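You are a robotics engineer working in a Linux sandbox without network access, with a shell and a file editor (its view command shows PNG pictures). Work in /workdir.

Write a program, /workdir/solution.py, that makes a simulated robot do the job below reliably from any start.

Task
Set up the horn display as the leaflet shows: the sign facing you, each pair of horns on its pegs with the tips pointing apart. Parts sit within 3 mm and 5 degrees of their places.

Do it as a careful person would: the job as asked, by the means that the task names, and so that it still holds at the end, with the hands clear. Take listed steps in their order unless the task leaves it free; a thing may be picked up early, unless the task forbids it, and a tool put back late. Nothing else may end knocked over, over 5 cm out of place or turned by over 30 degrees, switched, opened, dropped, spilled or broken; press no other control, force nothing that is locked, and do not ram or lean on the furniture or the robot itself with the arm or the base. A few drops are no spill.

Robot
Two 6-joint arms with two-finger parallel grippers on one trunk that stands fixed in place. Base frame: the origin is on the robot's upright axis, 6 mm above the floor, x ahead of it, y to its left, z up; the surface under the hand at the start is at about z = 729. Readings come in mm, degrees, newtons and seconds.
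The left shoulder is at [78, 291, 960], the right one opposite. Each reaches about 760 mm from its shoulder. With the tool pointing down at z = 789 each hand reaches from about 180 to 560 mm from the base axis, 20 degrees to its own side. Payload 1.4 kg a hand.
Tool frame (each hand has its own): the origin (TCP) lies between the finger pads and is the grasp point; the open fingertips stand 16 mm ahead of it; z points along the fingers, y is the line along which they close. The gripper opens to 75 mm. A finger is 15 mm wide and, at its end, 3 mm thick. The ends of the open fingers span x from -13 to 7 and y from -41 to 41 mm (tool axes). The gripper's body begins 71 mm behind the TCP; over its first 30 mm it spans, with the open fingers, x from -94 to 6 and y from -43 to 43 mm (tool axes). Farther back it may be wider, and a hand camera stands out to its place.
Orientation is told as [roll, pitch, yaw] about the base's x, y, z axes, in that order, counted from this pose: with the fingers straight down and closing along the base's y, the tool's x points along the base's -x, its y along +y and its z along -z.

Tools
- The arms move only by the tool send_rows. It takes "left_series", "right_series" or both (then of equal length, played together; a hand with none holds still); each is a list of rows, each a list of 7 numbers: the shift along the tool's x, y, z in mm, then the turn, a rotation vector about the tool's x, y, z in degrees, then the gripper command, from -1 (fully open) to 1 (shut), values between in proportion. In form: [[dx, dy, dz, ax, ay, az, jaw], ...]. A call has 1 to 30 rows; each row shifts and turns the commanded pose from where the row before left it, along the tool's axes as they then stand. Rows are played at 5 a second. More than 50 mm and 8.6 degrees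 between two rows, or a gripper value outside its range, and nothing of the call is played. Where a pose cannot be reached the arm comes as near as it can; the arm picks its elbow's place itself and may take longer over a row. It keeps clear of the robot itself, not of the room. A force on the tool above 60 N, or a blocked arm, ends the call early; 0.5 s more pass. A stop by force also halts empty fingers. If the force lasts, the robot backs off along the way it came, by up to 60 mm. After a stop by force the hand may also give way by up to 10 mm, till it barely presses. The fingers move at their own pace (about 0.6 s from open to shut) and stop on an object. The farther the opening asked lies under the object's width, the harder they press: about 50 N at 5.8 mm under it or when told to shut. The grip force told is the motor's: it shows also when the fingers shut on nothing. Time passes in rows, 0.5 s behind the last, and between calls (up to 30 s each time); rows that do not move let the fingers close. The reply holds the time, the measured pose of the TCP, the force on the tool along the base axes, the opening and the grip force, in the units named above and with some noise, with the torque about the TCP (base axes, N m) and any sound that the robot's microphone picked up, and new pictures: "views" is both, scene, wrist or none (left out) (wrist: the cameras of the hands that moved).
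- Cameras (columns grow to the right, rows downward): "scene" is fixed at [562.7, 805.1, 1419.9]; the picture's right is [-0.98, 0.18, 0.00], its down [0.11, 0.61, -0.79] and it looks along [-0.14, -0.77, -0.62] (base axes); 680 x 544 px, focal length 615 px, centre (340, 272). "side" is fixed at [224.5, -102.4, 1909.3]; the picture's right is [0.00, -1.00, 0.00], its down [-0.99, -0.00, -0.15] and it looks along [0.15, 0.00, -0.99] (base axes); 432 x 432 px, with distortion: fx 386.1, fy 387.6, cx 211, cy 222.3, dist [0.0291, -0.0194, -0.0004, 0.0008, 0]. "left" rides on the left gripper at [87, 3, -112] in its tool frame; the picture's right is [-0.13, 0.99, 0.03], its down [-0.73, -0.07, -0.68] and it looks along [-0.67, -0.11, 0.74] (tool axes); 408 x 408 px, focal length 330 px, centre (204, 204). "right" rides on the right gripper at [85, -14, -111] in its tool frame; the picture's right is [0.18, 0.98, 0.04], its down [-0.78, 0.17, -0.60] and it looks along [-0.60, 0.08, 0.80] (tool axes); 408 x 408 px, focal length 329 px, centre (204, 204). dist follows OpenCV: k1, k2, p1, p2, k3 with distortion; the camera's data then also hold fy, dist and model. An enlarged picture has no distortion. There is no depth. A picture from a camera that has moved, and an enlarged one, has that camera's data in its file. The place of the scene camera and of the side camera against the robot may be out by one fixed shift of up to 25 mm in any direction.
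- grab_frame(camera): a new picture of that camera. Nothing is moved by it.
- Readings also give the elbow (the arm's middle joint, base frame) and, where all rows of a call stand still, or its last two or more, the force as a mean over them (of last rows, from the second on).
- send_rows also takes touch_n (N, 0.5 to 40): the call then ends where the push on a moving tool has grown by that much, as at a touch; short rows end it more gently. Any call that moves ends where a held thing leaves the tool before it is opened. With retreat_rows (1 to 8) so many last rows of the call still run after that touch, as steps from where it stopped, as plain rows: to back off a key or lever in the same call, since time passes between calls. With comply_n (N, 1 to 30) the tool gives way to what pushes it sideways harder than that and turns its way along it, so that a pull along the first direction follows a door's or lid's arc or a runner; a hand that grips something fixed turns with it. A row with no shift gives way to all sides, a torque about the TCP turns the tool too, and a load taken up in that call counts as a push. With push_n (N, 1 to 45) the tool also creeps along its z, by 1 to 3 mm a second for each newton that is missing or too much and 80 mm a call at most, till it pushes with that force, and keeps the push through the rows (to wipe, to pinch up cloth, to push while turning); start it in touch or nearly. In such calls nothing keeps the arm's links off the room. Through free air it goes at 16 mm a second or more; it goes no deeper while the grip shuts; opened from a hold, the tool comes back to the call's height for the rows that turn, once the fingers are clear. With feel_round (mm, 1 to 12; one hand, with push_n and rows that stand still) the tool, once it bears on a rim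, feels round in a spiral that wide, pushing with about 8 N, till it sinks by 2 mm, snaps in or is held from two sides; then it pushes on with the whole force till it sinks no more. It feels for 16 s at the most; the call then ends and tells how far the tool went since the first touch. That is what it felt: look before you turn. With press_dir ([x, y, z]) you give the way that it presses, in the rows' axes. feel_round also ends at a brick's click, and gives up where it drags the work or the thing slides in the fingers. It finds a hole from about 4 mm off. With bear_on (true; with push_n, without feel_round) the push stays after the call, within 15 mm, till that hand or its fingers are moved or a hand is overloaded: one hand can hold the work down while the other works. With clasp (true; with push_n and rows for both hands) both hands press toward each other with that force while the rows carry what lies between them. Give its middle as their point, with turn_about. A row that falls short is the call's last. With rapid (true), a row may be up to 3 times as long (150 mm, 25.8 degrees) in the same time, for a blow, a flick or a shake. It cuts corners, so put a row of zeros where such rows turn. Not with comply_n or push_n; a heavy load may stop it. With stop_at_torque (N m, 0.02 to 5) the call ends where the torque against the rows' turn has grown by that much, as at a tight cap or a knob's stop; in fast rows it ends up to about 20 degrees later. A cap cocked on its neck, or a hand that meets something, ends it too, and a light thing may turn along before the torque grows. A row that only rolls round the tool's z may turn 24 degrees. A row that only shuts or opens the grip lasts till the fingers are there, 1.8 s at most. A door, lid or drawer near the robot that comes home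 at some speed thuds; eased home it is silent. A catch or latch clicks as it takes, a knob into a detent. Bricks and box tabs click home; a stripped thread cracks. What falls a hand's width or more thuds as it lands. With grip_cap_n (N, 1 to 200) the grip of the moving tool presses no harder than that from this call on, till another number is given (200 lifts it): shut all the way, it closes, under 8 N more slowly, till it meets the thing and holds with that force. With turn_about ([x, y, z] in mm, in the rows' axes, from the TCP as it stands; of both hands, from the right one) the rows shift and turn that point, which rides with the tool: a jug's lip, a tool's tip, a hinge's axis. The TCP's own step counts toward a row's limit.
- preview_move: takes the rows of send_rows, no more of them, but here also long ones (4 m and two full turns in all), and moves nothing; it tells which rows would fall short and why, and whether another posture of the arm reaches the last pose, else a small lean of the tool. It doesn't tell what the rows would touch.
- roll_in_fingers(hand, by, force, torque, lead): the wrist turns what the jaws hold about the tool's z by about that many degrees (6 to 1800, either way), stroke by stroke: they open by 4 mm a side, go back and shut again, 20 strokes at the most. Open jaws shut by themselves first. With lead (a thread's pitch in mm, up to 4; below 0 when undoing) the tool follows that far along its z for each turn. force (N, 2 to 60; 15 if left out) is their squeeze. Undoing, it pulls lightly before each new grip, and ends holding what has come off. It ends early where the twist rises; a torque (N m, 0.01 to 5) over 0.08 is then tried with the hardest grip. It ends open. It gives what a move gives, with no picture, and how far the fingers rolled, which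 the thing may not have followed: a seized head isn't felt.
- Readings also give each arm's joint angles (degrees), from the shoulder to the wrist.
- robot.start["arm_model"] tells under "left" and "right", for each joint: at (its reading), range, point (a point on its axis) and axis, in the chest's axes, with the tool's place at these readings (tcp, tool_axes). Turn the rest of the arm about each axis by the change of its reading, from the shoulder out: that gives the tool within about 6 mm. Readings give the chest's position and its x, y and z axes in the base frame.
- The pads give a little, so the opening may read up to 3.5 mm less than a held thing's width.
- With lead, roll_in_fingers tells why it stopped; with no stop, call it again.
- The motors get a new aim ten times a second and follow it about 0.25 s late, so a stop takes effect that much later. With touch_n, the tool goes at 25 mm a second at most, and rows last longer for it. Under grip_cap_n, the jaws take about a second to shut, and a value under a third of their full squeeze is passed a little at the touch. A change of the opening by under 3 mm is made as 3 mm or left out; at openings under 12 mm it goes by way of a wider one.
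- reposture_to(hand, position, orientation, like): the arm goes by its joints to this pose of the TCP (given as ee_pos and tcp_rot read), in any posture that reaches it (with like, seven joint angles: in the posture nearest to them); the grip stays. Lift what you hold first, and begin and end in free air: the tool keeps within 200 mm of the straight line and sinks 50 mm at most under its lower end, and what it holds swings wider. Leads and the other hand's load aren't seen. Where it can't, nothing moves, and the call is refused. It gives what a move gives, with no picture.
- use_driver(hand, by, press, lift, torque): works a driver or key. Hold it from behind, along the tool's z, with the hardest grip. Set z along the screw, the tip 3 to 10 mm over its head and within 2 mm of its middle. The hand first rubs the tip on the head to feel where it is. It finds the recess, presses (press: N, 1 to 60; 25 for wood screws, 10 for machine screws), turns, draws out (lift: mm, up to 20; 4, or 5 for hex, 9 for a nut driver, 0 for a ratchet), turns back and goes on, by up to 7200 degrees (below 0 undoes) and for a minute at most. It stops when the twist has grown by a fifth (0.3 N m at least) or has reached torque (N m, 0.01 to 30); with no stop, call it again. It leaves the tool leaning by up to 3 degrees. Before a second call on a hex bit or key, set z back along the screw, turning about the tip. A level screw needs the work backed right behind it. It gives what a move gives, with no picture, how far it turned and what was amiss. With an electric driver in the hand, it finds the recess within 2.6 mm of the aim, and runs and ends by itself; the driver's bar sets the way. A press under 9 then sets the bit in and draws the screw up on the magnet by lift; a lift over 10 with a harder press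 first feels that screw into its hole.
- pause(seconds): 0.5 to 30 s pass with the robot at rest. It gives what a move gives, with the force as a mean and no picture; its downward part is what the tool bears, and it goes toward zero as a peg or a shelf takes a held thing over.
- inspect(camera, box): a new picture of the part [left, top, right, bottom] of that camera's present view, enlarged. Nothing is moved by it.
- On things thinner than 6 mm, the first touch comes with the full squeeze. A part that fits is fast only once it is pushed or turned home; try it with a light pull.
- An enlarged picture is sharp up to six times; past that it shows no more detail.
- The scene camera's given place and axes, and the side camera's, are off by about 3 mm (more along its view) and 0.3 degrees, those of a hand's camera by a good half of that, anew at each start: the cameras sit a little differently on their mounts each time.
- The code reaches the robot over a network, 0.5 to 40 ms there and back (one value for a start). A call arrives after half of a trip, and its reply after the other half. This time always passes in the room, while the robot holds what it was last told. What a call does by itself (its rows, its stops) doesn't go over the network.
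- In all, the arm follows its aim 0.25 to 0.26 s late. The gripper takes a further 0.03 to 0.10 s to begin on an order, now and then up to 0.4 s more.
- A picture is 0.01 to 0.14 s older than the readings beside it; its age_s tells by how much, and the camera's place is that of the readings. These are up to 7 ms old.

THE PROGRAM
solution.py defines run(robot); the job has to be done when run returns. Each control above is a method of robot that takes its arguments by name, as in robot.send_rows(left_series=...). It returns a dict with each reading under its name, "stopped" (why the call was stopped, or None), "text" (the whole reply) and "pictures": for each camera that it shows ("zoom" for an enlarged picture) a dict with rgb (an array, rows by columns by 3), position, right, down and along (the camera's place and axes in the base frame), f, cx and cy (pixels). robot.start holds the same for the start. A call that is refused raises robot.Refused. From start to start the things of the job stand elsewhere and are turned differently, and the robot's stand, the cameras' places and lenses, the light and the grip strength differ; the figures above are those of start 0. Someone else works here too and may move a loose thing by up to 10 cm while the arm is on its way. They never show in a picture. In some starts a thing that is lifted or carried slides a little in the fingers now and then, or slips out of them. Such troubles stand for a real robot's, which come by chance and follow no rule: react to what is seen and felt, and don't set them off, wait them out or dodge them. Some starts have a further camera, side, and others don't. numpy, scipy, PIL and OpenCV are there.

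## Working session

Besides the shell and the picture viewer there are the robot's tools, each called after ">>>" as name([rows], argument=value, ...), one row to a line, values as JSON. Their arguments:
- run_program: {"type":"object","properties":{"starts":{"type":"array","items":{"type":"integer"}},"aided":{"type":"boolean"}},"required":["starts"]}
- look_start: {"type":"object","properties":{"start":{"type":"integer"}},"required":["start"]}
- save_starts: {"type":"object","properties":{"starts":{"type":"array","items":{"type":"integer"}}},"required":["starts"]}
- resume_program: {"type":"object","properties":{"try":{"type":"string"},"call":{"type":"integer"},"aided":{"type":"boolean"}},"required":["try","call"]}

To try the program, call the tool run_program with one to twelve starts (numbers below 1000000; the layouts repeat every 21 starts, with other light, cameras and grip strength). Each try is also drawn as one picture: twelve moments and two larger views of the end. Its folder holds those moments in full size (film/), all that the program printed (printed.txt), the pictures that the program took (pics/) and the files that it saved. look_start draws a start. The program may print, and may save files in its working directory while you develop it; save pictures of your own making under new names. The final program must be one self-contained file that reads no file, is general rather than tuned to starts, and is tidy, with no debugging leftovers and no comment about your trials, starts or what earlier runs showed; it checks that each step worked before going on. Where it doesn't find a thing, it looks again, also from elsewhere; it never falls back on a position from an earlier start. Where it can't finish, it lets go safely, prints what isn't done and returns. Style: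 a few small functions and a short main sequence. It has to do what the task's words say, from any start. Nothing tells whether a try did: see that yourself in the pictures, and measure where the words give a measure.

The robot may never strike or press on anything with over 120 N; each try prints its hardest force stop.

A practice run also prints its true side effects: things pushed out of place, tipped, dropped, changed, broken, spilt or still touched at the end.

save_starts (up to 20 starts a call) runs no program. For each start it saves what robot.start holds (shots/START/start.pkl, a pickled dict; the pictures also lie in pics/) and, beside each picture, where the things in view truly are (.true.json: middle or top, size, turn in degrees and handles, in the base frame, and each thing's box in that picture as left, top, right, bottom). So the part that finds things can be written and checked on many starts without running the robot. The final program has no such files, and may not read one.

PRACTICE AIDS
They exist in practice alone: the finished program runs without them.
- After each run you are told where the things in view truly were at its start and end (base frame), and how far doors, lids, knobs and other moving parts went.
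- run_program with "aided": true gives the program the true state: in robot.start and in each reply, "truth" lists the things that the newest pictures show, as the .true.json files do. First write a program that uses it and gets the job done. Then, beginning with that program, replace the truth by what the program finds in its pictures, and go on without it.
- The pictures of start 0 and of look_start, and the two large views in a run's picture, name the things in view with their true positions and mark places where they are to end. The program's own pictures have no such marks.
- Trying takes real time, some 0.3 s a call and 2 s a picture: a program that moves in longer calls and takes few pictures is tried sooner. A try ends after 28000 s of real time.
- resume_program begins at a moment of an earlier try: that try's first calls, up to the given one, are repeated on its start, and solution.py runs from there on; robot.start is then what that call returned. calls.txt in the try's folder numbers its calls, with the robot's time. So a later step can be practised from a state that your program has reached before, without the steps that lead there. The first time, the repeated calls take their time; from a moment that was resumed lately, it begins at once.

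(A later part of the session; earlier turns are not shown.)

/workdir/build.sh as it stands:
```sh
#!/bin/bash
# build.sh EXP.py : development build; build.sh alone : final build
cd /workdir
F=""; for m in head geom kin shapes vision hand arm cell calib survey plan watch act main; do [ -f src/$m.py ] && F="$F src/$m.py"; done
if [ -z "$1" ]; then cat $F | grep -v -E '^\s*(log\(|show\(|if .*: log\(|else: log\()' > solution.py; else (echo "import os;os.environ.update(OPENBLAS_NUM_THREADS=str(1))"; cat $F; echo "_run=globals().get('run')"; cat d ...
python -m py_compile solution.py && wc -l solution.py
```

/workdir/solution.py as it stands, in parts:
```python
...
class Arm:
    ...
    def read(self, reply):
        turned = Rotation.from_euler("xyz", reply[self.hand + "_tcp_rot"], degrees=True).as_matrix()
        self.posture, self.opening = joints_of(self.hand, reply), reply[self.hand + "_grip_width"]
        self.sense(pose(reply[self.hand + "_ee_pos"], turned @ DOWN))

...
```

```bash
cd /workdir && cat src/act.py src/main.py
```

```text
# ---------------------------------------------------------------- handling the parts
# How high over its seat a part stays if it misses its joints.
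RIM = {"side": TENON_DEPTH, "shelf": TAB_HEIGHT, "sign": POST_TOP - NOTCH_Z + SIGN_CUT, "horn": 11.1}
PRELOAD, ENTERED = 4.5, 2.4
SQUEEZE = {"side": 35, "shelf": 35, "sign": 50, "horn": 20}


def ease(arm, T, pace=3.0, give=6.0, stride=9.0):
    """Go straight to a pose nearby; tells whether the way was free, and takes the push off if it was not."""
    start, lag = arm.tool.T, arm.lag
    way = T[:3, 3] - start[:3, 3]
    stops = between(start, T, np.linspace(0, 1, int(norm(way) / stride) + 2))
    for here, there in zip(stops, stops[1:]):
        arm.slide(arm.tool.T @ inv(here) @ there, pace)
        push = arm.lag - lag
        log('   ease', there[:3, 3] - start[:3, 3], 'push', push, REC.last[arm.hand + '_ft_force'])
        if -push @ unit(way) > give or norm(push) > give + 5:
            arm.slide(pose(0.8 * push) @ arm.tool.T, 3)
            return False
    return True


def settle(arm, T, points=np.zeros((1, 3)), within=0.6):
    """Nudge the tool toward a pose, till some points that ride on it stand over their goals."""
    lag = arm.lag
    for attempt in range(20):
        miss = norm((apply(arm.tool.T, points) - apply(T, points)) * [1, 1, 0.4]).max()
        if max(miss, norm(offset(arm.tool.T, T)[3:]) / 1.5) < within + 0.03 * attempt:
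            break
        if norm(arm.lag - lag) > 7:
            arm.slide(pose(arm.lag - lag) @ arm.tool.T, 3)
            raise Trouble(f"something is in the way of the {arm.hand} hand")
        arm.slide(between(arm.tool.T, T, 0.7), 3)
    log('  settle', attempt, miss, ft(arm))


def within_reach(cell, arm, poses):
    """The poses up to the first for which the arm lacks reach or room."""
    postures, room = arm.reach(poses)
    gaps = arm.gaps(postures, arm.balls(postures, arm.opening), cell.fixtures + cell.other(arm).parts()).min(1)
    fine = (room > min(room[0], 1)) & (gaps > min(gaps[0], 0) - 4)
    return poses[:1 + np.append(fine[1:], False).argmin()]


def reachable(cell, arm, T):
    """The last pose on the straight way to T for which the arm has reach and room."""
    return within_reach(cell, arm, between(arm.tool.T, T, np.linspace(0, 1, 11)))[-1]


def reach_for(cell, arm, thing, grip):
    """Bring the open hand to a thing that stands, lies or is held by the other hand, watching it on the way."""
    sigma = loose(1, 0.7) if thing.kind != "horn" else np.r_[1, 1, 0.5, 0.1, 0.1, 1.5] if upright(thing) else loose(1.5, 4)
    opened = grip.pose @ grip.aside
    arm.set_jaw(grip.width + SPARE[thing.kind], grip_cap_n=SQUEEZE[thing.kind])
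    advance(cell, arm, thing.world @ opened @ pose(-STAND_OFF * Z))
    for back in (22, 0):
        gauge(cell, arm, thing, sigma)
        if not ease(arm, thing.world @ opened @ pose(-back * Z), 6, stride=15):
            raise Trouble(f"something is in the way to the {thing.kind}")
    settle(arm, thing.world @ opened, within=0.9)


def take(cell, arm, thing, grip):
    reach_for(cell, arm, thing, grip)
    across = np.r_[Y, 0, 0, 0]
    arm.send(offset(grip.aside, np.eye(4)) / 3 * np.repeat([across, 1 - across], 3, 0), grip.width + 1)
    arm.set_jaw(0)
    log('grip', arm.opening, grip.width, offset(thing.world @ grip.pose, arm.tool.T), ft(arm))
    if not grip.width - 4 < arm.opening < grip.width + 5:
        raise Trouble(f"the fingers missed the {thing.kind}")
    thing.attach(arm.tool)
    thing.T = pose(-(thing.T @ grip.pose)[1, 3] * Y) @ thing.T
    arm.held, arm.held_width = thing, arm.opening


def pick(cell, arm, thing, grip):
    take(cell, arm, thing, grip)
    if not ease(arm, reachable(cell, arm, pose(HOVER[thing.kind][2] * Z) @ arm.tool.T), 4, 11, 14):
        let_go(cell, arm, SPARE[thing.kind])
        raise Trouble(f"the {thing.kind} is stuck")
    gauge(cell, arm, thing, SLIP)


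def carry(cell, arm, T):
    """Take the held thing to a pose, and see shortly before it whether the thing has slid in the fingers."""
    thing, seat = arm.held, arm.held.T
    advance(cell, arm, T @ inv(seat), 4)
    rest(cell, cell.other(arm), arm.reach(T @ inv(seat))[0])
    gauge(cell, arm, thing, SLIP)
    if abs(offset(inv(seat), inv(thing.T))).max() > 5:
        raise Trouble(f"the {thing.kind} has slid in the fingers")
    travel(cell, arm, arm.reach(T @ inv(thing.T))[0])


def let_go(cell, arm, spare):
    """Open the hand by so many mm if it is shut, and draw it back as far as the arm's joints allow."""
    thing, arm.held = arm.held, None
    if thing and thing.parent is arm.tool:
        thing.attach(None)
    if arm.jaw == 0:
        arm.set_jaw(arm.opening + spare)
    arm.slide(reachable(cell, arm, arm.tool.T @ pose(-STAND_OFF * Z)), 8)
    arm.locate(arm.modelled)


def misses(cell, thing, target):
    """How far the thing's two joints are from their seats."""
    return joints(cell, thing.kind, thing.world) - joints(cell, thing.kind, target)


def plunge(cell, arm, height):
    """Lower the held thing onto a rim that lies so far below it, and press lightly."""
    drops, drift = np.linspace(0, height + PRELOAD, 11)[1:], arm.drift(joints(cell, arm.held.kind, arm.held.world).mean(0))
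    arm.trace(pose(-np.outer(drops, Z) - np.outer(np.maximum(drops - height, 0), 0.6 * drift)) @ arm.tool.T)


def rub(cell, arm, left, hanging, push):
    """Draw the joints that are hanging on their rim slowly across their seats, in a wavy line."""
    ends, t = joints(cell, arm.held.kind, arm.held.world), np.linspace(0, 1, 31)[1:, None]
    middle, spread, miss = ends.mean(0), ends[1] - ends[0], left[hanging].mean(0) * [1, 1, 0]
    way = -unit(miss)
    shift, swivel = 2 * way - miss, 0 * Z
    if norm(spread) > 100:
        sweeps = (2 * way - left) * hanging[:, None] * [1, 1, 0]
        shift, swivel = sweeps.mean(0), np.degrees(np.cross(spread, sweeps[1] - sweeps[0])) * Z / (spread @ spread)
    shifts = t * (shift + push - PRELOAD * (arm.drift(middle) + Z))
    shifts += 2.2 * np.minimum(8 * t * (1 - t), 1) * np.sin(10 * np.pi * t) * np.cross(Z, way)
    arm.trace(pose(middle + shifts, rot(t * swivel)) @ pose(-middle) @ arm.tool.T)


def rub_in(cell, arm, target, rim):
    """Lower the held thing, and rub it on the rim of its joints as long as it stays there."""
    lag = arm.lag
    plunge(cell, arm, misses(cell, arm.held, target)[:, 2].mean() - rim)
    for _ in range(3):
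        left = misses(cell, arm.held, target)
        log('   rub?', left.ravel(), 'push', arm.lag - lag, REC.last[arm.hand + '_ft_force'])
        if left[:, 2].max() < rim - ENTERED:
            break
        rub(cell, arm, left, left[:, 2] >= max(rim - ENTERED, left[:, 2].max() - 1.5), arm.lag - lag)


def tip_in(cell, arm, target, rim):
    """Set the leaning sign's lower edge into the notches' mouths, draw it against their near walls, and tip it up."""
    sign, ahead, lag = arm.held, cell.base.T[:3, 0], arm.lag
    leans = np.r_[[SIGN_ENTRY] * 3, np.linspace(SIGN_ENTRY, 7, 16)]
    seats = target[:3, 3] + np.outer(rim - (NOTCH_WIDTH - SIGN_THICK) / np.sin(np.radians(leans)), Z)
    press = -arm.drift(seats[0]) - Z
    arm.slide(pose((seats[0] - sign.world[:3, 3]) * Z) @ arm.tool.T, 1.5)
    log('   set in', misses(cell, sign, target).ravel(), 'push', arm.lag - lag)
    for pull in (3, 6, 9):
        arm.slide(pose(seats[0] - sign.world[:3, 3] + arm.lag - lag + press - pull * ahead) @ arm.tool.T, 1)
        log('   drawn', pull, misses(cell, sign, target).ravel(), 'push', arm.lag - lag)
        if misses(cell, sign, target)[:, 0].max() < 0.5:
            break
    edge, pulls = sign.world[:3, 3], np.interp(leans, (15, SIGN_ENTRY), (0.5, pull - 1))
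    aims = seats + arm.lag - lag + np.outer(np.interp(leans, (15, 20), (4, 2.5)), press) - np.outer(pulls, ahead)
    turns = rot(np.outer(SIGN_ENTRY - leans, cell.base.T[:3, 1]))
    arm.trace(within_reach(cell, arm, pose(aims, turns) @ pose(-edge) @ arm.tool.T))


def in_mouth(cell, thing, place, left):
    """Whether the thing's joints, which miss their seats by so much, have passed the rim; a leaning sign sinks less."""
    depth = RIM[thing.kind] * cell.scale - left[:, 2].max()
    if thing.kind == "sign":
        return depth > np.interp(-offset(place, thing.world)[4], (9, 14), (ENTERED, 1.5)) and abs(left[:, 0] - 0.7).max() < 1.5
    return depth > ENTERED and norm(left[:, :2]).max() < 2.6


def stand_up(cell, arm, place):
    """Loosen the grip on the sign, which leans in the notches' mouths, and right it with the nearer finger."""
    arm.set_jaw(arm.held_width + 4)
    side, opening = -np.sign(arm.tool.T[:3, 1] @ place[:3, 0]), arm.held_width + SPARE["sign"]
    tip = inv(place) @ arm.tool.T @ pose((0, side * arm.opening / 2, 16), rot(12 * side * X))
    tip[0, 3] = -SIGN_THICK / 2 - 1
    arm.slide(reachable(cell, arm, place @ tip @ pose((0, -side * opening / 2, -16))), 3, jaw=opening)


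def sink(cell, arm, place, seat):
    """Right the held thing in the mouth of its joints, and lower it as far as the arm reaches; returns how far it falls short."""
    thing = arm.held
    if thing.kind in LEANS:
        pivot = MOUTH[thing.kind] * Z
        righted = thing.world @ pose(pivot, rot(-offset(place, thing.world)[4] * Y)) @ pose(-pivot)
        ease(arm, reachable(cell, arm, righted @ inv(thing.T)), 2)
    log('  righted', offset(place, thing.world), ft(arm))
    if thing.kind == "sign" and offset(place, thing.world)[4] < -2:
        stand_up(cell, arm, place)
        return 0.0
    goal = reachable(cell, arm, pose(-(misses(cell, thing, seat)[:, 2].max() + 1) * Z) @ arm.tool.T)
    ease(arm, goal, 2, 3, 7)
    log('  SHORT', thing.kind, norm(goal[:3, 3] - arm.tool.T[:3, 3]))
    return norm(goal[:3, 3] - arm.tool.T[:3, 3])


def insert(cell, arm, place, seat, target):
    """Work the held thing into its joints, measuring anew each time it stays on their rim or is held up."""
    thing = arm.held
    rim = felt = RIM[thing.kind] * cell.scale
    for attempt in range(7):
        ease(arm, pose((rim + 4) * Z) @ target @ inv(thing.T))
        if attempt in (2, 5):
            keep_in_sight(cell, arm, target, anew=True)
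        gauge(cell, arm, thing, SLIP / 2, target)
        if thing.kind == "sign":
            work_in, lead, felt = tip_in, 2.2 * cell.base.T[:3, 0] + 2 * Z, rim
        else:
            work_in, lead = rub_in, -0.7 * arm.drift(thing.world[:3, 3]) + np.r_[cell.random.normal(0, 0.7, 2), 0] * (attempt > 1)
        settle(arm, pose((rim + 2) * Z + lead) @ target @ inv(thing.T), joints(cell, thing.kind, thing.T), 1.0 if thing.kind == "sign" else 0.6)
        lag = arm.lag
        work_in(cell, arm, target, felt)
        gauge(cell, arm, thing, SLIP / 2, target)
        left = misses(cell, thing, target)
        log('  PLUNGED', attempt, left.ravel(), 'rim', rim, 'push', arm.lag - lag, 'drift', arm.drift(thing.world[:3, 3])[:2], ft(arm))
        if in_mouth(cell, thing, place, left @ place[:3, :3] + (rim - felt) * Z):
            arm.slide(pose((arm.lag - lag) * [1, 1, 0]) @ arm.tool.T, 3)
            mouth = arm.tool.T
            if sink(cell, arm, place, seat) < (8 if thing.kind == "sign" else 4.5) + 0.6 * attempt:
                return
            felt = np.clip(misses(cell, thing, seat)[:, 2].max(), rim - 5, rim)
            arm.slide(mouth, 3)
        arm.slide(pose(arm.lag - lag + (rim + 2 - left[:, 2].min()) * Z) @ arm.tool.T, 3)
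    raise Trouble(f"the {thing.kind} did not go into its joints")


def confirm(cell, thing, place, expected):
    """See how a thing sits that has been left at its place, and count it as mounted if it is home."""
    thing.T = expected
    share, = audit(cell, [thing])
    log('  AUDIT', share, offset(place, thing.T))
    if share < CREDIBLE:
        raise Trouble(f"the {thing.kind} is not in its place")
    if sits(thing, place):
        thing.T = place
        cell.mounted.append(thing)


def release(cell, arm, place, expected):
    thing, tool = arm.held, arm.tool.T
    let_go(cell, arm, SPARE[thing.kind])
    confirm(cell, thing, place, expected)
    cell.last_grips = {thing: [grip_list([inv(thing.T) @ tool], [arm.held_width], [-2])]} if thing.kind == "horn" else {}


def mount(cell, arm, place, tilt):
    """Put the held thing in its place, as far home as the arm can follow it.

    The sign goes in off to one side, so that the notches guide its lower edge and not its cuts.
    """
    thing, seat = arm.held, place
    if thing.kind == "sign":
        side = min((1, -1), key=lambda side: norm(apply(place, side * SLOT_Y * Y) - list(SHOULDER.values())).min())
        seat, tilt = place @ pose((0, 7 * side, SIGN_CUT * cell.scale)), turn(-SIGN_ENTRY * Y)
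    target = pose((place - seat)[2, 3] * Z) @ seat @ tilt
    carry(cell, arm, pose(cell.base.T[:3, :3] @ HOVER[thing.kind]) @ target)
    if thing.kind != "horn":
        keep_in_sight(cell, arm, target)
    gauge(cell, arm, thing, SLIP, target)
    insert(cell, arm, place, seat, target)
    release(cell, arm, place, seat)


def nudge(cell, arm, sign, grip, place):
    """Push the sign along the notches till its cuts drop over the posts, which sway along for some mm."""
    reach_for(cell, arm, sign, grip)
    beside, inward = arm.tool.T, -np.sign(grip.pose[1, 3])
    length = norm(grip.aside[:3, 3]) - inward * offset(place, sign.T)[1] + min(4 + 2 * cell.nudges, 10)
    cell.nudges += 1
    log('  nudge', offset(place, sign.T)[1], length, ft(arm))
    arm.slide(reachable(cell, arm, pose(length * (inward * place[:3, 1] - 0.3 * Z)) @ beside), 1.2)
    log('  nudged', offset(place, arm.tool.T)[:3] - offset(place, beside)[:3], ft(arm))
    arm.slide(beside, 4)
    let_go(cell, arm, 0)
    confirm(cell, sign, place, place)


def turn_on_peg(cell, arm, horn, grip, place):
    angle = wrap(heading(place) - heading(horn.T))
    take(cell, arm, horn, grip)
    arm.slide(horn.world @ turn(angle * Z) @ inv(horn.T), 3)
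    release(cell, arm, place, place)


def hand_over(cell, giver, target, grip):
    thing, taker = giver.held, cell.other(giver)
    carry(cell, giver, target)
    take(cell, taker, thing, grip)
    let_go(cell, giver, SPARE[thing.kind])
    gauge(cell, taker, thing, SLIP)


def set_down(cell, arm, spot, tilt):
    """Set the held thing on the bench, and let go when it bears on it."""
    thing, target = arm.held, spot @ tilt
    hover = pose(HOVER[thing.kind][2] * Z) @ target
    if arm.doubts < 2:
        carry(cell, arm, hover)
    else:
        travel(cell, arm, arm.reach(hover @ inv(thing.T))[0])
    ease(arm, pose(5 * Z) @ target @ inv(thing.T), 4)
    ease(arm, pose(-12 * Z) @ arm.tool.T, 2, 2.2, 2)
    log('  down', offset(target, thing.world))
    let_go(cell, arm, 2 * SPARE[thing.kind])
    thing.T = spot


def carry_out(cell, thing, move):
    if not move.arm:
        raise Trouble(f"no way was found to handle the {thing.kind}")
    log('==', move.how, move.cost, move.arm.hand, thing.kind, thing.colour, move.grip.pose[:3, 3], 10 * move.grip.pose[:3, 2], rotvec(move.grip.tilt))
    if move.how == "mount" and thing.kind == "horn" and not thing.parent and sits(thing, move.target, 25):
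        return turn_on_peg(cell, move.arm, thing, move.grip, move.target)
    if move.how == "nudge":
        return nudge(cell, move.arm, thing, move.grip, move.target)
    if not move.arm.held:
        pick(cell, move.arm, thing, move.grip)
    if move.how == "mount":
        mount(cell, move.arm, move.target, move.grip.tilt)
    elif move.how == "hand over":
        hand_over(cell, move.arm, move.target, move.next_grip)
    else:
        set_down(cell, move.arm, move.target, move.grip.tilt)
        look_for(cell, thing, 20)


# ---------------------------------------------------------------- the job
Place = collections.namedtuple("Place", "name kind colour poses")


def places(cell, colours):
    """Where the parts belong on the base, in the leaflet's order."""
    def at(x, y, z, *headings):
        return pose(np.array([x, y, z]) * cell.scale, rot(np.outer(headings, Z)))

    levels = (0, STEP_Z[0] + SHELF_THICK, STEP_Z[1] + SHELF_THICK)
    found = [Place(f"{name} side", "side", "", at(SLOT_X, y, 0, 0)) for name, y in (("left", SLOT_Y), ("right", -SLOT_Y))]
    found += [Place(f"{name} shelf", "shelf", "", at(ROW_X[row], 0, levels[row], 0, 180)) for name, row in (("lower", 1), ("upper", 2))]
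    found += [Place("sign", "sign", "", at(SLOT_X + NOTCH_X, 0, NOTCH_Z - SIGN_CUT, 0))]
    for row, peg in itertools.product((2, 1, 0), (0, 3, 1, 2)):
        colour = colours[2 * row + peg // 2]
        found.append(Place(f"{('left', 'right')[peg % 2]} {colour} horn", "horn", colour,
                           at(ROW_X[row], PEG_Y[peg], levels[row], (90, -90)[peg % 2])))
    return found


def occupant(cell, place):
    return next((thing for thing in cell.mounted if thing.kind == place.kind and sits(thing, cell.base.T @ place.poses)), None)


def recover(cell, thing):
    """After a failed step: free the hands, and find out where the base and the thing are now."""
    for arm in cell.arms:
        cell.mishaps.append(arm.tool.T)
        with contextlib.suppress(Trouble):
            arm.set_jaw(arm.jaw)
        with contextlib.suppress(Trouble):
            if arm.held and arm.opening > 3:
                follow_taper(arm)
                ease(arm, reachable(cell, arm, pose(15 * Z) @ arm.tool.T))
                if arm.doubts and arm.held.kind != "horn" and arm.held.parent is arm.tool:
                    find_in_hand(cell, arm)
            elif arm.jaw == 0 or clearance(carried(arm.tool.T, np.zeros((1, 4))), [thing]) < 20:
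                let_go(cell, arm, SPARE[thing.kind])
    follow_base(cell)
    if thing in cell.things and not thing.parent and (thing.kind == "horn" or audit(cell, [thing])[0] < CREDIBLE):
        look_for(cell, thing, 110)


def choose(cell, place, begun):
    """The part for a place and the next move with it; a board that has been begun with comes first."""
    for look in range(2):
        things = [arm.held for arm in cell.arms if arm.held]
        things = things or [thing for thing in cell.loose(place.kind) if thing.colour == place.colour]
        goal = cell.base.T @ place.poses
        things = [thing for thing in things if norm(thing.world[:3, 3] - goal[0, :3, 3]) < 20] or things
        if things:
            return min(((thing, plan(cell, thing, goal)) for thing in things),
                       key=lambda pair: pair[1].cost - 30 * (pair[0] is begun and place.kind != "horn"))
        if not look:
            find_again(cell, place.kind)
    return None, NO_MOVE


def fill(cell, place):
    """Bring a fitting part to its place, move by move, and recover from those that fail."""
    thing, patience = None, 12
    while patience > 0 and not occupant(cell, place):
        patience -= 1
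        with contextlib.suppress(Trouble):
            thing, move = choose(cell, place, thing)
            if not thing:
                break
            try:
                carry_out(cell, thing, move)
            except Trouble as trouble:
                log('TROUBLE', trouble)
                print(f"At the {place.name}: {trouble}.")
                patience -= 0 if move.arm else 3
                recover(cell, thing)
    put_away(cell)


def put_away(cell):
    """Set down on the bench whatever a hand still holds."""
    for arm in cell.arms * 3:
        if arm.held:
            thing, grips = arm.held, grip_list([inv(arm.held.T)], [arm.opening], [0])
            stances = [poses for poses, _ in stances_of(thing.kind, thing.shape)]
            stances.append(resting(thing.shape, thing.world[None, :3, :3]))
            move = cheapest(dearer(plan_set_down(cell, thing, arm, grips, arm, grips, poses), 9 * rank)
                            for rank, poses in enumerate(stances))
            with contextlib.suppress(Trouble):
                carry_out(cell, thing, move)


def check_horns(cell, wanted):
    """Measure the mounted horns once more; those that are out of place count as loose again."""
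    for side in (1, -1):
        filled = [(occupant(cell, place), place) for place in wanted
                  if place.kind == "horn" and side * place.poses[0, 1, 3] > 0 and occupant(cell, place)]
        for (horn, place), share in zip(filled, audit(cell, [horn for horn, _ in filled]) if filled else []):
            log('CHECK', place.name, share, offset(cell.base.T @ place.poses[0], horn.T))
            if share < 0.48 or not sits(horn, cell.base.T @ place.poses, 3.3):
                cell.mounted.remove(horn)
            else:
                horn.T = cell.base.T @ place.poses[0]


def assemble(cell, wanted):
    """Fill the places in their order, then check the horns and mend what is amiss."""
    for _ in range(3):
        for place in wanted:
            fill(cell, place)
            if place.kind != "horn" and not occupant(cell, place):
                break
        check_horns(cell, wanted)
        if all(occupant(cell, place) for place in wanted):
            return


def run(robot):
    cell, wanted = Cell(robot), []
    try:
        wanted = places(cell, survey(cell))
        assemble(cell, wanted)
    except (Trouble, robot.Refused) as trouble:
        print(f"Giving up: {trouble}.")
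    put_away(cell)
    rest_both(cell)
    rest_both(cell)
    missing = [place.name for place in wanted if not occupant(cell, place)] if wanted else ["the whole display"]
    print(f"Not done: {', '.join(missing)}." if missing else "The display is set up.")
```

```bash
cd /workdir && cp solution.py tmp/sol_031.py && bash build.sh && cp solution.py tmp/final.py && cat > lint.py <<'EOF'
import ast,sys,re,collections
src=open(sys.argv[1]).read();t=ast.parse(src)
for i,l in enumerate(src.splitlines(),1):
    if len(l)>128: print('LONG',i,len(l),l.strip()[:70])
loads=collections.Counter(n.id for n in ast.walk(t) if isinstance(n,ast.Name) and isinstance(n.ctx,ast.Load))
attrs=collections.Counter(n.attr for n in ast.walk(t) if isinstance(n,ast.Attribute) and isinstance(n.ctx,ast.Load))
top=set()
for n in t.body:
    names=[]
    if isinstance(n,(ast.FunctionDef,ast.ClassDef)): names=[n.name]
    elif isinstance(n,ast.Assign): names=[x.id for tg in n.targets for x in ast.walk(tg) if isinstance(x,ast.Name)]
    elif isinstance(n,(ast.Import,ast.ImportFrom)): names=[a.asname or a.name for a in n.names]
    for x in names:
        if x in top: print('DUP',x)
        top.add(x)
        if not loads[x] and x!='run': print('UNUSED TOP',x)
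    if isinstance(n,ast.ClassDef):
        for m in n.body:
            if isinstance(m,ast.FunctionDef) and not m.name.startswith('__') and not attrs[m.name]: print('UNUSED METHOD',n.name,m.name)
for n in ast.walk(t):
    if isinstance(n,ast.Attribute) and isinstance(n.ctx,ast.Store) and not attrs[n.attr]: print('UNUSED ATTR',n.attr,n.lineno)
import builtins
for f in ast.walk(t):
    if isinstance(f,ast.FunctionDef):
        st={n.id for n in ast.walk(f) if isinstance(n,ast.Name) and isinstance(n.ctx,ast.Store)}|{a.arg for a in ast.walk(f) if isinstance(a,ast.arg)}
        ld={n.id for n in ast.walk(f) if isinstance(n,ast.Name) and isinstance(n.ctx,ast.Load)}
        for x in st-ld-{'_','self'}: print('UNUSED LOCAL',f.name,x)
        for x in st&(top|set(dir(builtins)))-{'_'}: print('SHADOW',f.name,x)
        for x in ld-st-top-set(dir(builtins)): 
            if f.name not in('unpack','misses','at'): print('UNDEF?',f.name,x)
        if f.end_lineno-f.lineno>30: print('BIG',f.name,f.end_lineno-f.lineno)
print(sum(isinstance(f,ast.FunctionDef) for f in ast.walk(t)),'functions')
EOF
python lint.py tmp/final.py; grep -n '#' tmp/final.py
```

```text
2486 solution.py
LONG 800 130 return self.hand_parts(None if q is None else links[-1], opening) + [F
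LONG 998 131 """How much harm a load would do or come to if it fell on a leg: more 
LONG 1173 135 flaws, cell.scale, moved = unpack(optimize.least_squares(misses, np.r_
LONG 1426 132 tiles = tiling(cell.base.T, (-240, 260), (-550, 550), 4) if kind == "h
LONG 1479 130 T, share = best_fit(views, base.shape, [apparent_base(cell, view) for 
LONG 1541 131 return tint(cell, nearest_views(cell, views, horn), horn, apply(horn.T
LONG 1562 137 pairs = [box(span(x, 8), [y + d for y in pair for d in (-4, 4)], [0]) 
LONG 1603 129 cell.unknown = [stand_under(thing, cell.mat.world[2, 3]) for thing in 
LONG 1619 129 LEANS = {"shelf": {0: 0, 2: 0.5, 4: 1.1, 6: 2, 8: 3.7, 10: 6.7}, "sign
LONG 1654 137 grips, rings = grips_at([spot], bend @ rot(np.outer(range(6, 360, 12),
LONG 1826 129 best = cheapest(plan_hand_over(cell, thing, *entry, *exit) for entry i
LONG 1900 129 exits = [(arm, joined([mounting(cell, arm, thing, T, all_grips(cell, a
LONG 1908 130 "shelf": (SLOT_Y * Y, box((-30, 30), (-30, 30), (-10, 42))), "sign": (
LONG 1939 134 witnesses = sum(max(view.sees(zone, []).mean() for zone in zones) > (0
LONG 2224 130 """Right the held thing in the mouth of its joints, and lower it as fa
LONG 2250 130 work_in, lead = rub_in, -0.7 * arm.drift(thing.world[:3, 3]) + np.r_[c
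LONG 2251 144 settle(arm, pose((rim + 2) * Z + lead) @ target @ inv(thing.T), joints
LONG 2373 136 found += [Place(f"{name} shelf", "shelf", "", at(ROW_X[row], 0, levels
SHADOW tube run
SHADOW best_guess places
SHADOW guess_in_turn places
SHADOW adjust landmarks
UNDEF? adjust unpack
SHADOW name_colours misses
SHADOW read_leaflet plan
BIG all_grips 31
SHADOW ways_to_take slopes
SHADOW plan_board_regrip exit
SHADOW plan_horn_regrip upright
SHADOW keep_in_sight board
BIG measure 37
SHADOW landmarks board
UNDEF? places at
UNDEF? fill trouble
UNDEF? run trouble
SHADOW hides rate
SHADOW misses landmarks
241 functions
13:# ---------------------------------------------------------------- geometry
80:# ---------------------------------------------------------------- kinematics
130:# ---------------------------------------------------------------- shapes
256:# The kit's proportions in mm; the common scale of a kit is measured.
389:# ---------------------------------------------------------------- measuring in pictures
566:# ---------------------------------------------------------------- searching in pictures
640:# ---------------------------------------------------------------- the robot's own body
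641:# Levels of a finger along the tool's z: its back edge (x), its inner and its outer face (y).
698:# ---------------------------------------------------------------- one arm
699:# How far an arm may differ from its readings: joint zeros, sag, the tool's seat, the shoulder's seat.
877:# ---------------------------------------------------------------- the workplace
1087:# ---------------------------------------------------------------- calibrating on the base
1240:# ---------------------------------------------------------------- finding the parts
1242:# The shares of a part's edges that the pictures show where it surely is, and where it likely stands or has fallen.
1612:# ---------------------------------------------------------------- choosing grips
1613:# A grip: the tool's pose on the part, how the open hand stands aside from that pose,
1614:# how the part is tilted when it is put down, the width held, and a cost.
1905:# ---------------------------------------------------------------- watching a part
1906:# Half the way between a part's two joints, and the room round each that is worth enlarging.
1910:CREDIBLE = 0.53  # the least share of a thing's edges that close pictures show where it truly is
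2051:# ---------------------------------------------------------------- handling the parts
2052:# How high over its seat a part stays if it misses its joints.
2362:# ---------------------------------------------------------------- the job
```

```bash
cd /workdir && awk 'length>120' tmp/final.py | wc -l; for m in geom kin shapes vision hand arm cell calib survey plan watch act main; do grep -v -E '^\s*(log\(|show\(|if .*: log\(|else: log\()' src/$m.py | awk -v m=$m 'length>120{print m": "$0}'; done
```

```text
59
vision:     """For the thing's visible edge points: how they shift with the free frames, edges nearby, and how plain they should be."""
vision:     Returns for each thing the share of its edges that were met, with every view counting, and how many points were seen.
arm:     turns = np.degrees(np.stack([swing, nod - 0.49 * fold, fold, tip - nod - 0.51 * fold, swing * sin(pitch), roll], -1))
arm:     loads = [0 * pitch, elbow + 9 * np.sin(a[..., 1]), elbow, wrist, -0.75 * np.sin(a[..., 4]) * np.cos(pitch), 0 * pitch]
arm:         return self.hand_parts(None if q is None else links[-1], opening) + [Frame(links[j], shape) for j, shape in LIMBS.items()]
cell:                     [part for arm in self.arms for part in arm.parts() if arm is not source or part.shape is not CAMERA_BODY])
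cell:         self.cell, self.arm, self.random, self.ends, self.daring = cell, arm, cell.random, np.array([arm.posture, goal]), 0.0
cell:         """How much harm a load would do or come to if it fell on a leg: more so high up, near things and over the bench's edge."""
cell:         risks = 0.5 + (falls / 55) ** 2 + 5 / (1 + np.exp(aside / 20)) + (22 / np.maximum(gaps, 6)) ** 2 + 3 * overhang(middles)
cell:             q, room = self.arm.reach(pose(self.random.normal(-12 * Z, 32) * self.random.random()) @ self.arm.tool_at(blend))
calib:     """The base's rough pose, from the fixed cameras or else from the hands'; one view tells little about its distance."""
calib:                                                   for s in sightings if s.arm is arm for thing, marks in s.marks.items()])]
calib:     flaws, cell.scale, moved = unpack(optimize.least_squares(misses, np.r_[known, np.zeros(4 * len(poses))], max_nfev=12, ftol=1e-3).x)
survey:     return pose(-apply(T, [shape.middle])[:, 0] * [1, 1, 0] + np.outer(gap - apply(T, shape.corners)[..., 2].min(1), Z)) @ T
survey:     """The ways in which a part may stand, lie or have fallen: for each, its poses and how far it may differ from them."""
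survey:     return ways + [(spun(resting(shape, R[None], 6.0), range(0, 360, 3)), (4, 4, 6, 6, 6, 6)) for R in rot(falls) if fallen]
survey:     merits = [view.sees(points, cell.others(thing)).mean() * min(view.f / norm(view.eye - thing.middle), 1.3) for view in views]
survey:     return Frame(thing.T, Shape([box(span(0, width), span(middle, length), (foot, foot + height)) for middle in middles]))
survey:     views = close_views(cell, point + box((-extent, 0, extent), (-extent, 0, extent), [0]), min(130 + 1.6 * extent, 400), 3)
survey:     tiles = tiling(cell.base.T, (-240, 260), (-550, 550), 4) if kind == "horn" else tiling(cell.base.T, (-240, 130), (-400, 400), 6)
survey:     views = [cell.view(source, thing.middle + 1.5 * thing.shape.radius * SPHERE) for source in [*cell.cameras, *cell.arms]]
survey:     T, share = best_fit(views, base.shape, [apparent_base(cell, view) for view in views], (4, 4, 2, 0.3, 0.3, 2), cell.things[1:])
survey:     if share > 0.45 and agreement(views, Frame(T, base.shape), cell.things[1:]) > agreement(views, base, cell.things) + 0.15:
survey:         points = apply(sign.T, box([side * SIGN_THICK], np.linspace(-100, 100, 60), np.linspace(28, 50, 8)) * cell.scale)
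survey:     return tint(cell, nearest_views(cell, views, horn), horn, apply(horn.T, horn.shape.rings[5:20, :3]), around) + np.log(MAT_GREY)
survey:     for horn, colour in zip(horns, name_colours([horn_tint(cell, views, horn) for horn in horns], list(names.elements()))):
survey:     pairs = [box(span(x, 8), [y + d for y in pair for d in (-4, 4)], [0]) * PLAN_SCALE for x in ROW_X for pair in (PEG_Y[:2], PEG_Y[2:])]
survey:     cell.unknown = [stand_under(thing, cell.mat.world[2, 3]) for thing in cell.things if thing.kind in ("shelf", "sign", "side")]
plan: LEANS = {"shelf": {0: 0, 2: 0.5, 4: 1.1, 6: 2, 8: 3.7, 10: 6.7}, "sign": {2: 0, 5: 0.5, 8: 1.3, 10: 2.5, 12: 4.5, 14: 7, 16: 11}}
plan:     grips, rings = grips_at([spot], bend @ rot(np.outer(range(6, 360, 12), Z)), range(-fan, fan + 1, 6), depth), cell.shape("horn").rings
plan:         faces = [(0, y, z, SIGN_THICK, (y / 70) ** 2 + 0.3 * (z > 60)) for y in range(-132, 133, 12) for z in (30, 46, 56, 63)]
plan:         sets = [grips_at(faces * k, along_x, fan, 4)] + [edge_pinches(cell, along_z, side) for side in (1, -1) if pinches]
plan:         sets += [horn_grips(cell, height, 156, depth) for height in (8, 18, 29, 42) for depth in (11, 14, 17) if pinches]
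plan:         grips = grips[clearance(carried(grips.pose, arm.opened(grips.width)[:, arm.hand_balls[:, 2] < level]), part) > gap]
plan:     pairs = np.array([crowding(clearance(hands, giver.hand_parts(grip.pose, grip.width + spare), 60).min(0)) for grip in first])
plan:     best = cheapest(plan_hand_over(cell, thing, *entry, *exit) for entry in entries for exit in exits if entry[0] is not exit[0])
plan:     spots = cell.bare_spots[clearance(np.insert(cell.bare_spots + 15 * Z, 3, 0, 1)[:, None], cell.others(thing), 50) > 42]
plan:                     for T, giving, taking in zip(poses, *(rate(cell, arm, thing, poses, grips) for arm, grips in sides)))
plan:                     for arm, first in entries for T in goal for grips in [mounting(cell, arm, thing, T, first)] if len(grips))
plan:     exits = [(arm, joined([mounting(cell, arm, thing, T, all_grips(cell, arm, thing.kind)) for T in goal])) for arm in cell.arms]
watch:           "shelf": (SLOT_Y * Y, box((-30, 30), (-30, 30), (-10, 42))), "sign": (SLOT_Y * Y, box((-30, 30), (-30, 30), (-20, 48)))}
watch:         shots.append((source, views + ([cell.view(source)] if source is sources[0] and len(views) < len(zones) else [])))
watch:     edges = np.vstack([apply(board.world, board.shape.edges[:, :3]) for board in landmarks(cell, arm.held, target)[0]]) + Z
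watch:     witnesses = sum(max(view.sees(zone, []).mean() for zone in zones) > (0.7 if view is idling else 0.4) for view in (idling, *fixed))
watch:     guesses += [{seat: wider} for wider in [np.maximum(sigma, loose(4, 3)), loose(8, 10)] + [FAR_SLIP] * 7 * bool(holder)]
watch:         fit(views, [thing, *boards] if len(guess) > 1 else [thing], guess, scene, 80 if trials else 24, len(trials) >= usual)
watch:     if thing.kind == "shelf" and cell.mishaps and turn_pegs(cell, [view for _, views in shots for view in views], thing):
watch:         shots = [(None, [view]) for view in close_views(cell, points, 170 + 15 * len(things), 2 + len(things) // 3, behind, 80)]
watch:         shares.append(measure(cell, shots + shoot(cell, sources, thing), thing, sigma, *landmarks(cell, thing, thing.T))[0])
act:     sigma = loose(1, 0.7) if thing.kind != "horn" else np.r_[1, 1, 0.5, 0.1, 0.1, 1.5] if upright(thing) else loose(1.5, 4)
act:     drops, drift = np.linspace(0, height + PRELOAD, 11)[1:], arm.drift(joints(cell, arm.held.kind, arm.held.world).mean(0))
act:         return depth > np.interp(-offset(place, thing.world)[4], (9, 14), (ENTERED, 1.5)) and abs(left[:, 0] - 0.7).max() < 1.5
act:     """Right the held thing in the mouth of its joints, and lower it as far as the arm reaches; returns how far it falls short."""
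act:             work_in, lead = rub_in, -0.7 * arm.drift(thing.world[:3, 3]) + np.r_[cell.random.normal(0, 0.7, 2), 0] * (attempt > 1)
act:         settle(arm, pose((rim + 2) * Z + lead) @ target @ inv(thing.T), joints(cell, thing.kind, thing.T), 1.0 if thing.kind == "sign" else 0.6)
act:     cell.last_grips = {thing: [grip_list([inv(thing.T) @ tool], [arm.held_width], [-2])]} if thing.kind == "horn" else {}
main:     found = [Place(f"{name} side", "side", "", at(SLOT_X, y, 0, 0)) for name, y in (("left", SLOT_Y), ("right", -SLOT_Y))]
main:     found += [Place(f"{name} shelf", "shelf", "", at(ROW_X[row], 0, levels[row], 0, 180)) for name, row in (("lower", 1), ("upper", 2))]
main:     return next((thing for thing in cell.mounted if thing.kind == place.kind and sits(thing, cell.base.T @ place.poses)), None)
```

```bash
cd /workdir && cat sub.py; cat devwrap.py; python -c "import black" 2>&1; python -c "import yapf" 2>&1;  python -c "import autopep8" 2>&1
```

```text
def sub(f,a,b):
    s=open(f'/workdir/src/{f}.py').read();assert s.count(a)==1,(f,s.count(a),a[:60]);open(f'/workdir/src/{f}.py','w').write(s.replace(a,b))
def subdef(f,name,new):
    """replace a top-level def"""
    import re
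    s=open(f'/workdir/src/{f}.py').read();m=re.search(r'^def %s\(.*?(?=\n\n\n|\Z)'%name,s,re.S|re.M);assert m,name
    open(f'/workdir/src/{f}.py','w').write((s[:m.start()]+new.strip('\n')+s[m.end():] if new else s[:m.start()]+s[m.end()+3:]).rstrip('\n')+'\n')

# ---- development wrapper: records every call so that the try can be replayed offline
import pickle as _pk, time as _tm, traceback as _tb, os as _os
cv2.setNumThreads(1)
np.set_printoptions(precision=1,suppress=True,linewidth=200)
_lf=None
def log(*a):
    global _lf
    if _lf is None: _lf=open('log.txt','w')
    print('[%d]'%REC.n,*[round(float(x),2) if isinstance(x,(float,np.floating)) else x for x in a],file=_lf,flush=True)
class Rec:
    def __init__(s,robot):
        s.robot=robot;s.start=robot.start;s.Refused=robot.Refused;s.n=0;s.f=open('rec.pkl','wb');_pk.dump(robot.start,s.f);s.last=robot.start;s.truth=robot.start.get('truth')
    def __getattr__(s,name):
        def call(**k):
            try: r=getattr(s.robot,name)(**k)
            except s.Refused as e:
                _pk.dump((name,k,str(e)),s.f);s.f.flush();log('REFUSED',e);raise
            s.n+=1
            d=dict(r);d['pictures']={c:{**p,'rgb':cv2.imencode('.png',p['rgb'],[16,1])[1]} for c,p in r.get('pictures',{}).items()}
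            _pk.dump((name,k,d),s.f);s.f.flush()
            if 'time_s' in r: s.last=r
            if r.get('truth'): s.truth=r['truth']
            return r
        return call
def run(robot):
    global REC
    REC=robot if type(robot).__name__=='Replay' else Rec(robot);t=_tm.time()
    try: main(REC)
    except Exception:
        if type(robot).__name__=='Replay': raise
        log(_tb.format_exc());print(_tb.format_exc()[-400:])
    import resource
    print('calls',REC.n,'real %.0f cpu %.0f MB %.0f'%(_tm.time()-t,_tm.process_time(),resource.getrusage(0).ru_maxrss/1e3))

def dump_state(cell,name,**extra):
    import sys,types
    def fr(f): return dict(T=f.T,kind=f.kind,colour=f.colour,parent=f.parent is not None,blocks=f.shape.blocks,edges=f.shape.edges)
    _pk.dump(dict(n=REC.n,scale=cell.scale,things=[fr(t) for t in cell.things],fixtures=[fr(t) for t in cell.fixtures],unknown=[fr(t) for t in cell.unknown],mounted=[cell.things.index(t) for t in cell.mounted],
       cameras=cell.cameras,bare=cell.bare_spots,arms=[(a.flaws,a.mount,a.told_mount) for a in cell.arms],pics={k:{**p,'rgb':p['rgb']*0} for k,p in cell.robot.start['pictures'].items()},**extra),open(name,'wb'))
def load_state(robot,path):
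    d=_pk.load(open(path,'rb'));robot.start=dict(robot.start,pictures=d['pics'])
    if 'left_ee_pos' not in robot.start: robot.start=dict(robot.pause(seconds=0.5),pictures=d['pics'])
    cell=Cell(robot);cell.scale=d['scale'];cell.cameras=d['cameras'];cell.bare_spots=d['bare']
    def fr(f):
        t=Frame(f['T'],cell.shape(f['kind']) if f['kind'] in('base',*KIT) else Shape(f['blocks'],f['edges']),cell.base if f['parent'] else None,f['kind']);t.colour=f['colour'];return t
    cell.things=[fr(f) for f in d['things']];cell.base=cell.things[0];cell.fixtures=[fr(f) for f in d['fixtures']];cell.mat=cell.fixtures[-1];cell.unknown=[fr(f) for f in d['unknown']];cell.mounted=[cell.things[i] for i in d['mounted']]
    for a,(a.flaws,a.mount,a.told_mount) in zip(cell.arms,d['arms']): a.sense(a.sensed);a.rest_toward(cell.base.middle)
    return cell,d
def ft(a): return 'F%s g%.1f/%.0f lag%s'%(REC.last[a.hand+'_ft_force'],a.opening,REC.last[a.hand+'_grasp_force'],(a.sensed[:3,3]-a.aim[:3,3]))
def _draw(v,things,scene):
    im=np.ascontiguousarray((255*(v.rgb[...,::-1]/255)**.7).astype('u1'))
    for t in things:
        W=t.world;P=apply(W,t.shape.outline(apply(inv(W),v.eye))[:,:3]);P=P[v.sees(P,scene if t in scene else [t,*scene],t)]
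        for u in v.project(P): cv2.circle(im,tuple(np.round(u*16).astype(int)),18,(255,255,0) if t is things[0] else (0,255,0),-1,cv2.LINE_AA,4)
    return cv2.resize(im,(im.shape[1]*408//im.shape[0],408),interpolation=cv2.INTER_AREA)
def show(views,things,cell):
    if not views: return
    ims=[_draw(v,things,cell.things) for v in views];ims=[np.pad(i,((0,0),(0,max(0,408-i.shape[1])),(0,0)))[:,(max(i.shape[1],408)-408)//2:][:,:408] for i in ims]
    k=3 if len(ims)!=4 else 4;ims+=[ims[0]*0]*(-len(ims)%k if len(ims)>k else 0)
    d='/workdir/tmp/dbg' if type(REC).__name__=='Replay' else 'dbg';_os.makedirs(d,exist_ok=True)
    cv2.imwrite(d+'/%04d.jpg'%REC.n,np.vstack([np.hstack(ims[i:i+k]) for i in range(0,len(ims),k)]))
def judge(robot,colours):
    """aided runs only: true errors of the mounted parts"""
    T={}
    for c in robot.start['pictures']:
        for t in robot.grab_frame(camera=c).get('truth') or []: T[t['name'],tuple(t['centre'])]=t
    T=list(T.values());sd=sorted([t for t in T if 'side' in t['name']],key=lambda t:-t['centre'][1])
    if len(sd)<2: return
    _pk.dump(T,open('end.pkl','wb'))
    a,b=(np.array(t['centre']) for t in sd);s=norm(a-b)/2/SLOT_Y;h=np.degrees(np.arctan2(*(a-b)[1::-1]))-90
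    B=pose((a+b)/2,rot(Z*h))@pose(-s*np.array([SLOT_X,0,64.8]));o=[]
    class C: base=Frame(B);scale=s
    for P in places(C,colours):
        P=P._replace(poses=B@P.poses);c=apply(P.poses[0],s*np.array({'side':Z*64.8,'shelf':Z*0.9,'sign':Z*36,'horn':[3.9,0,32.6]}[P.kind]))
        L=[t for t in T if P.kind in t['name'] and P.colour in t['name']]
        if not L: o.append('?');continue
        t=min(L,key=lambda t:norm(t['centre']-c));y=wrap(t['yaw']+90-heading(P.poses[0]));y=wrap(2*y)/2 if P.kind=='shelf' else y
        o.append('%.0f/%.0f'%(norm(t['centre']-c),y)+('t%d'%t['tilt'])*(t['tilt']>0))
    print('TRUE',*o)
Traceback (most recent call last):
  File "<string>", line 1, in <module>
    import black
ModuleNotFoundError: No module named 'black'
Traceback (most recent call last):
  File "<string>", line 1, in <module>
    import yapf
ModuleNotFoundError: No module named 'yapf'
Traceback (most recent call last):
  File "<string>", line 1, in <module>
    import autopep8
ModuleNotFoundError: No module named 'autopep8'
```

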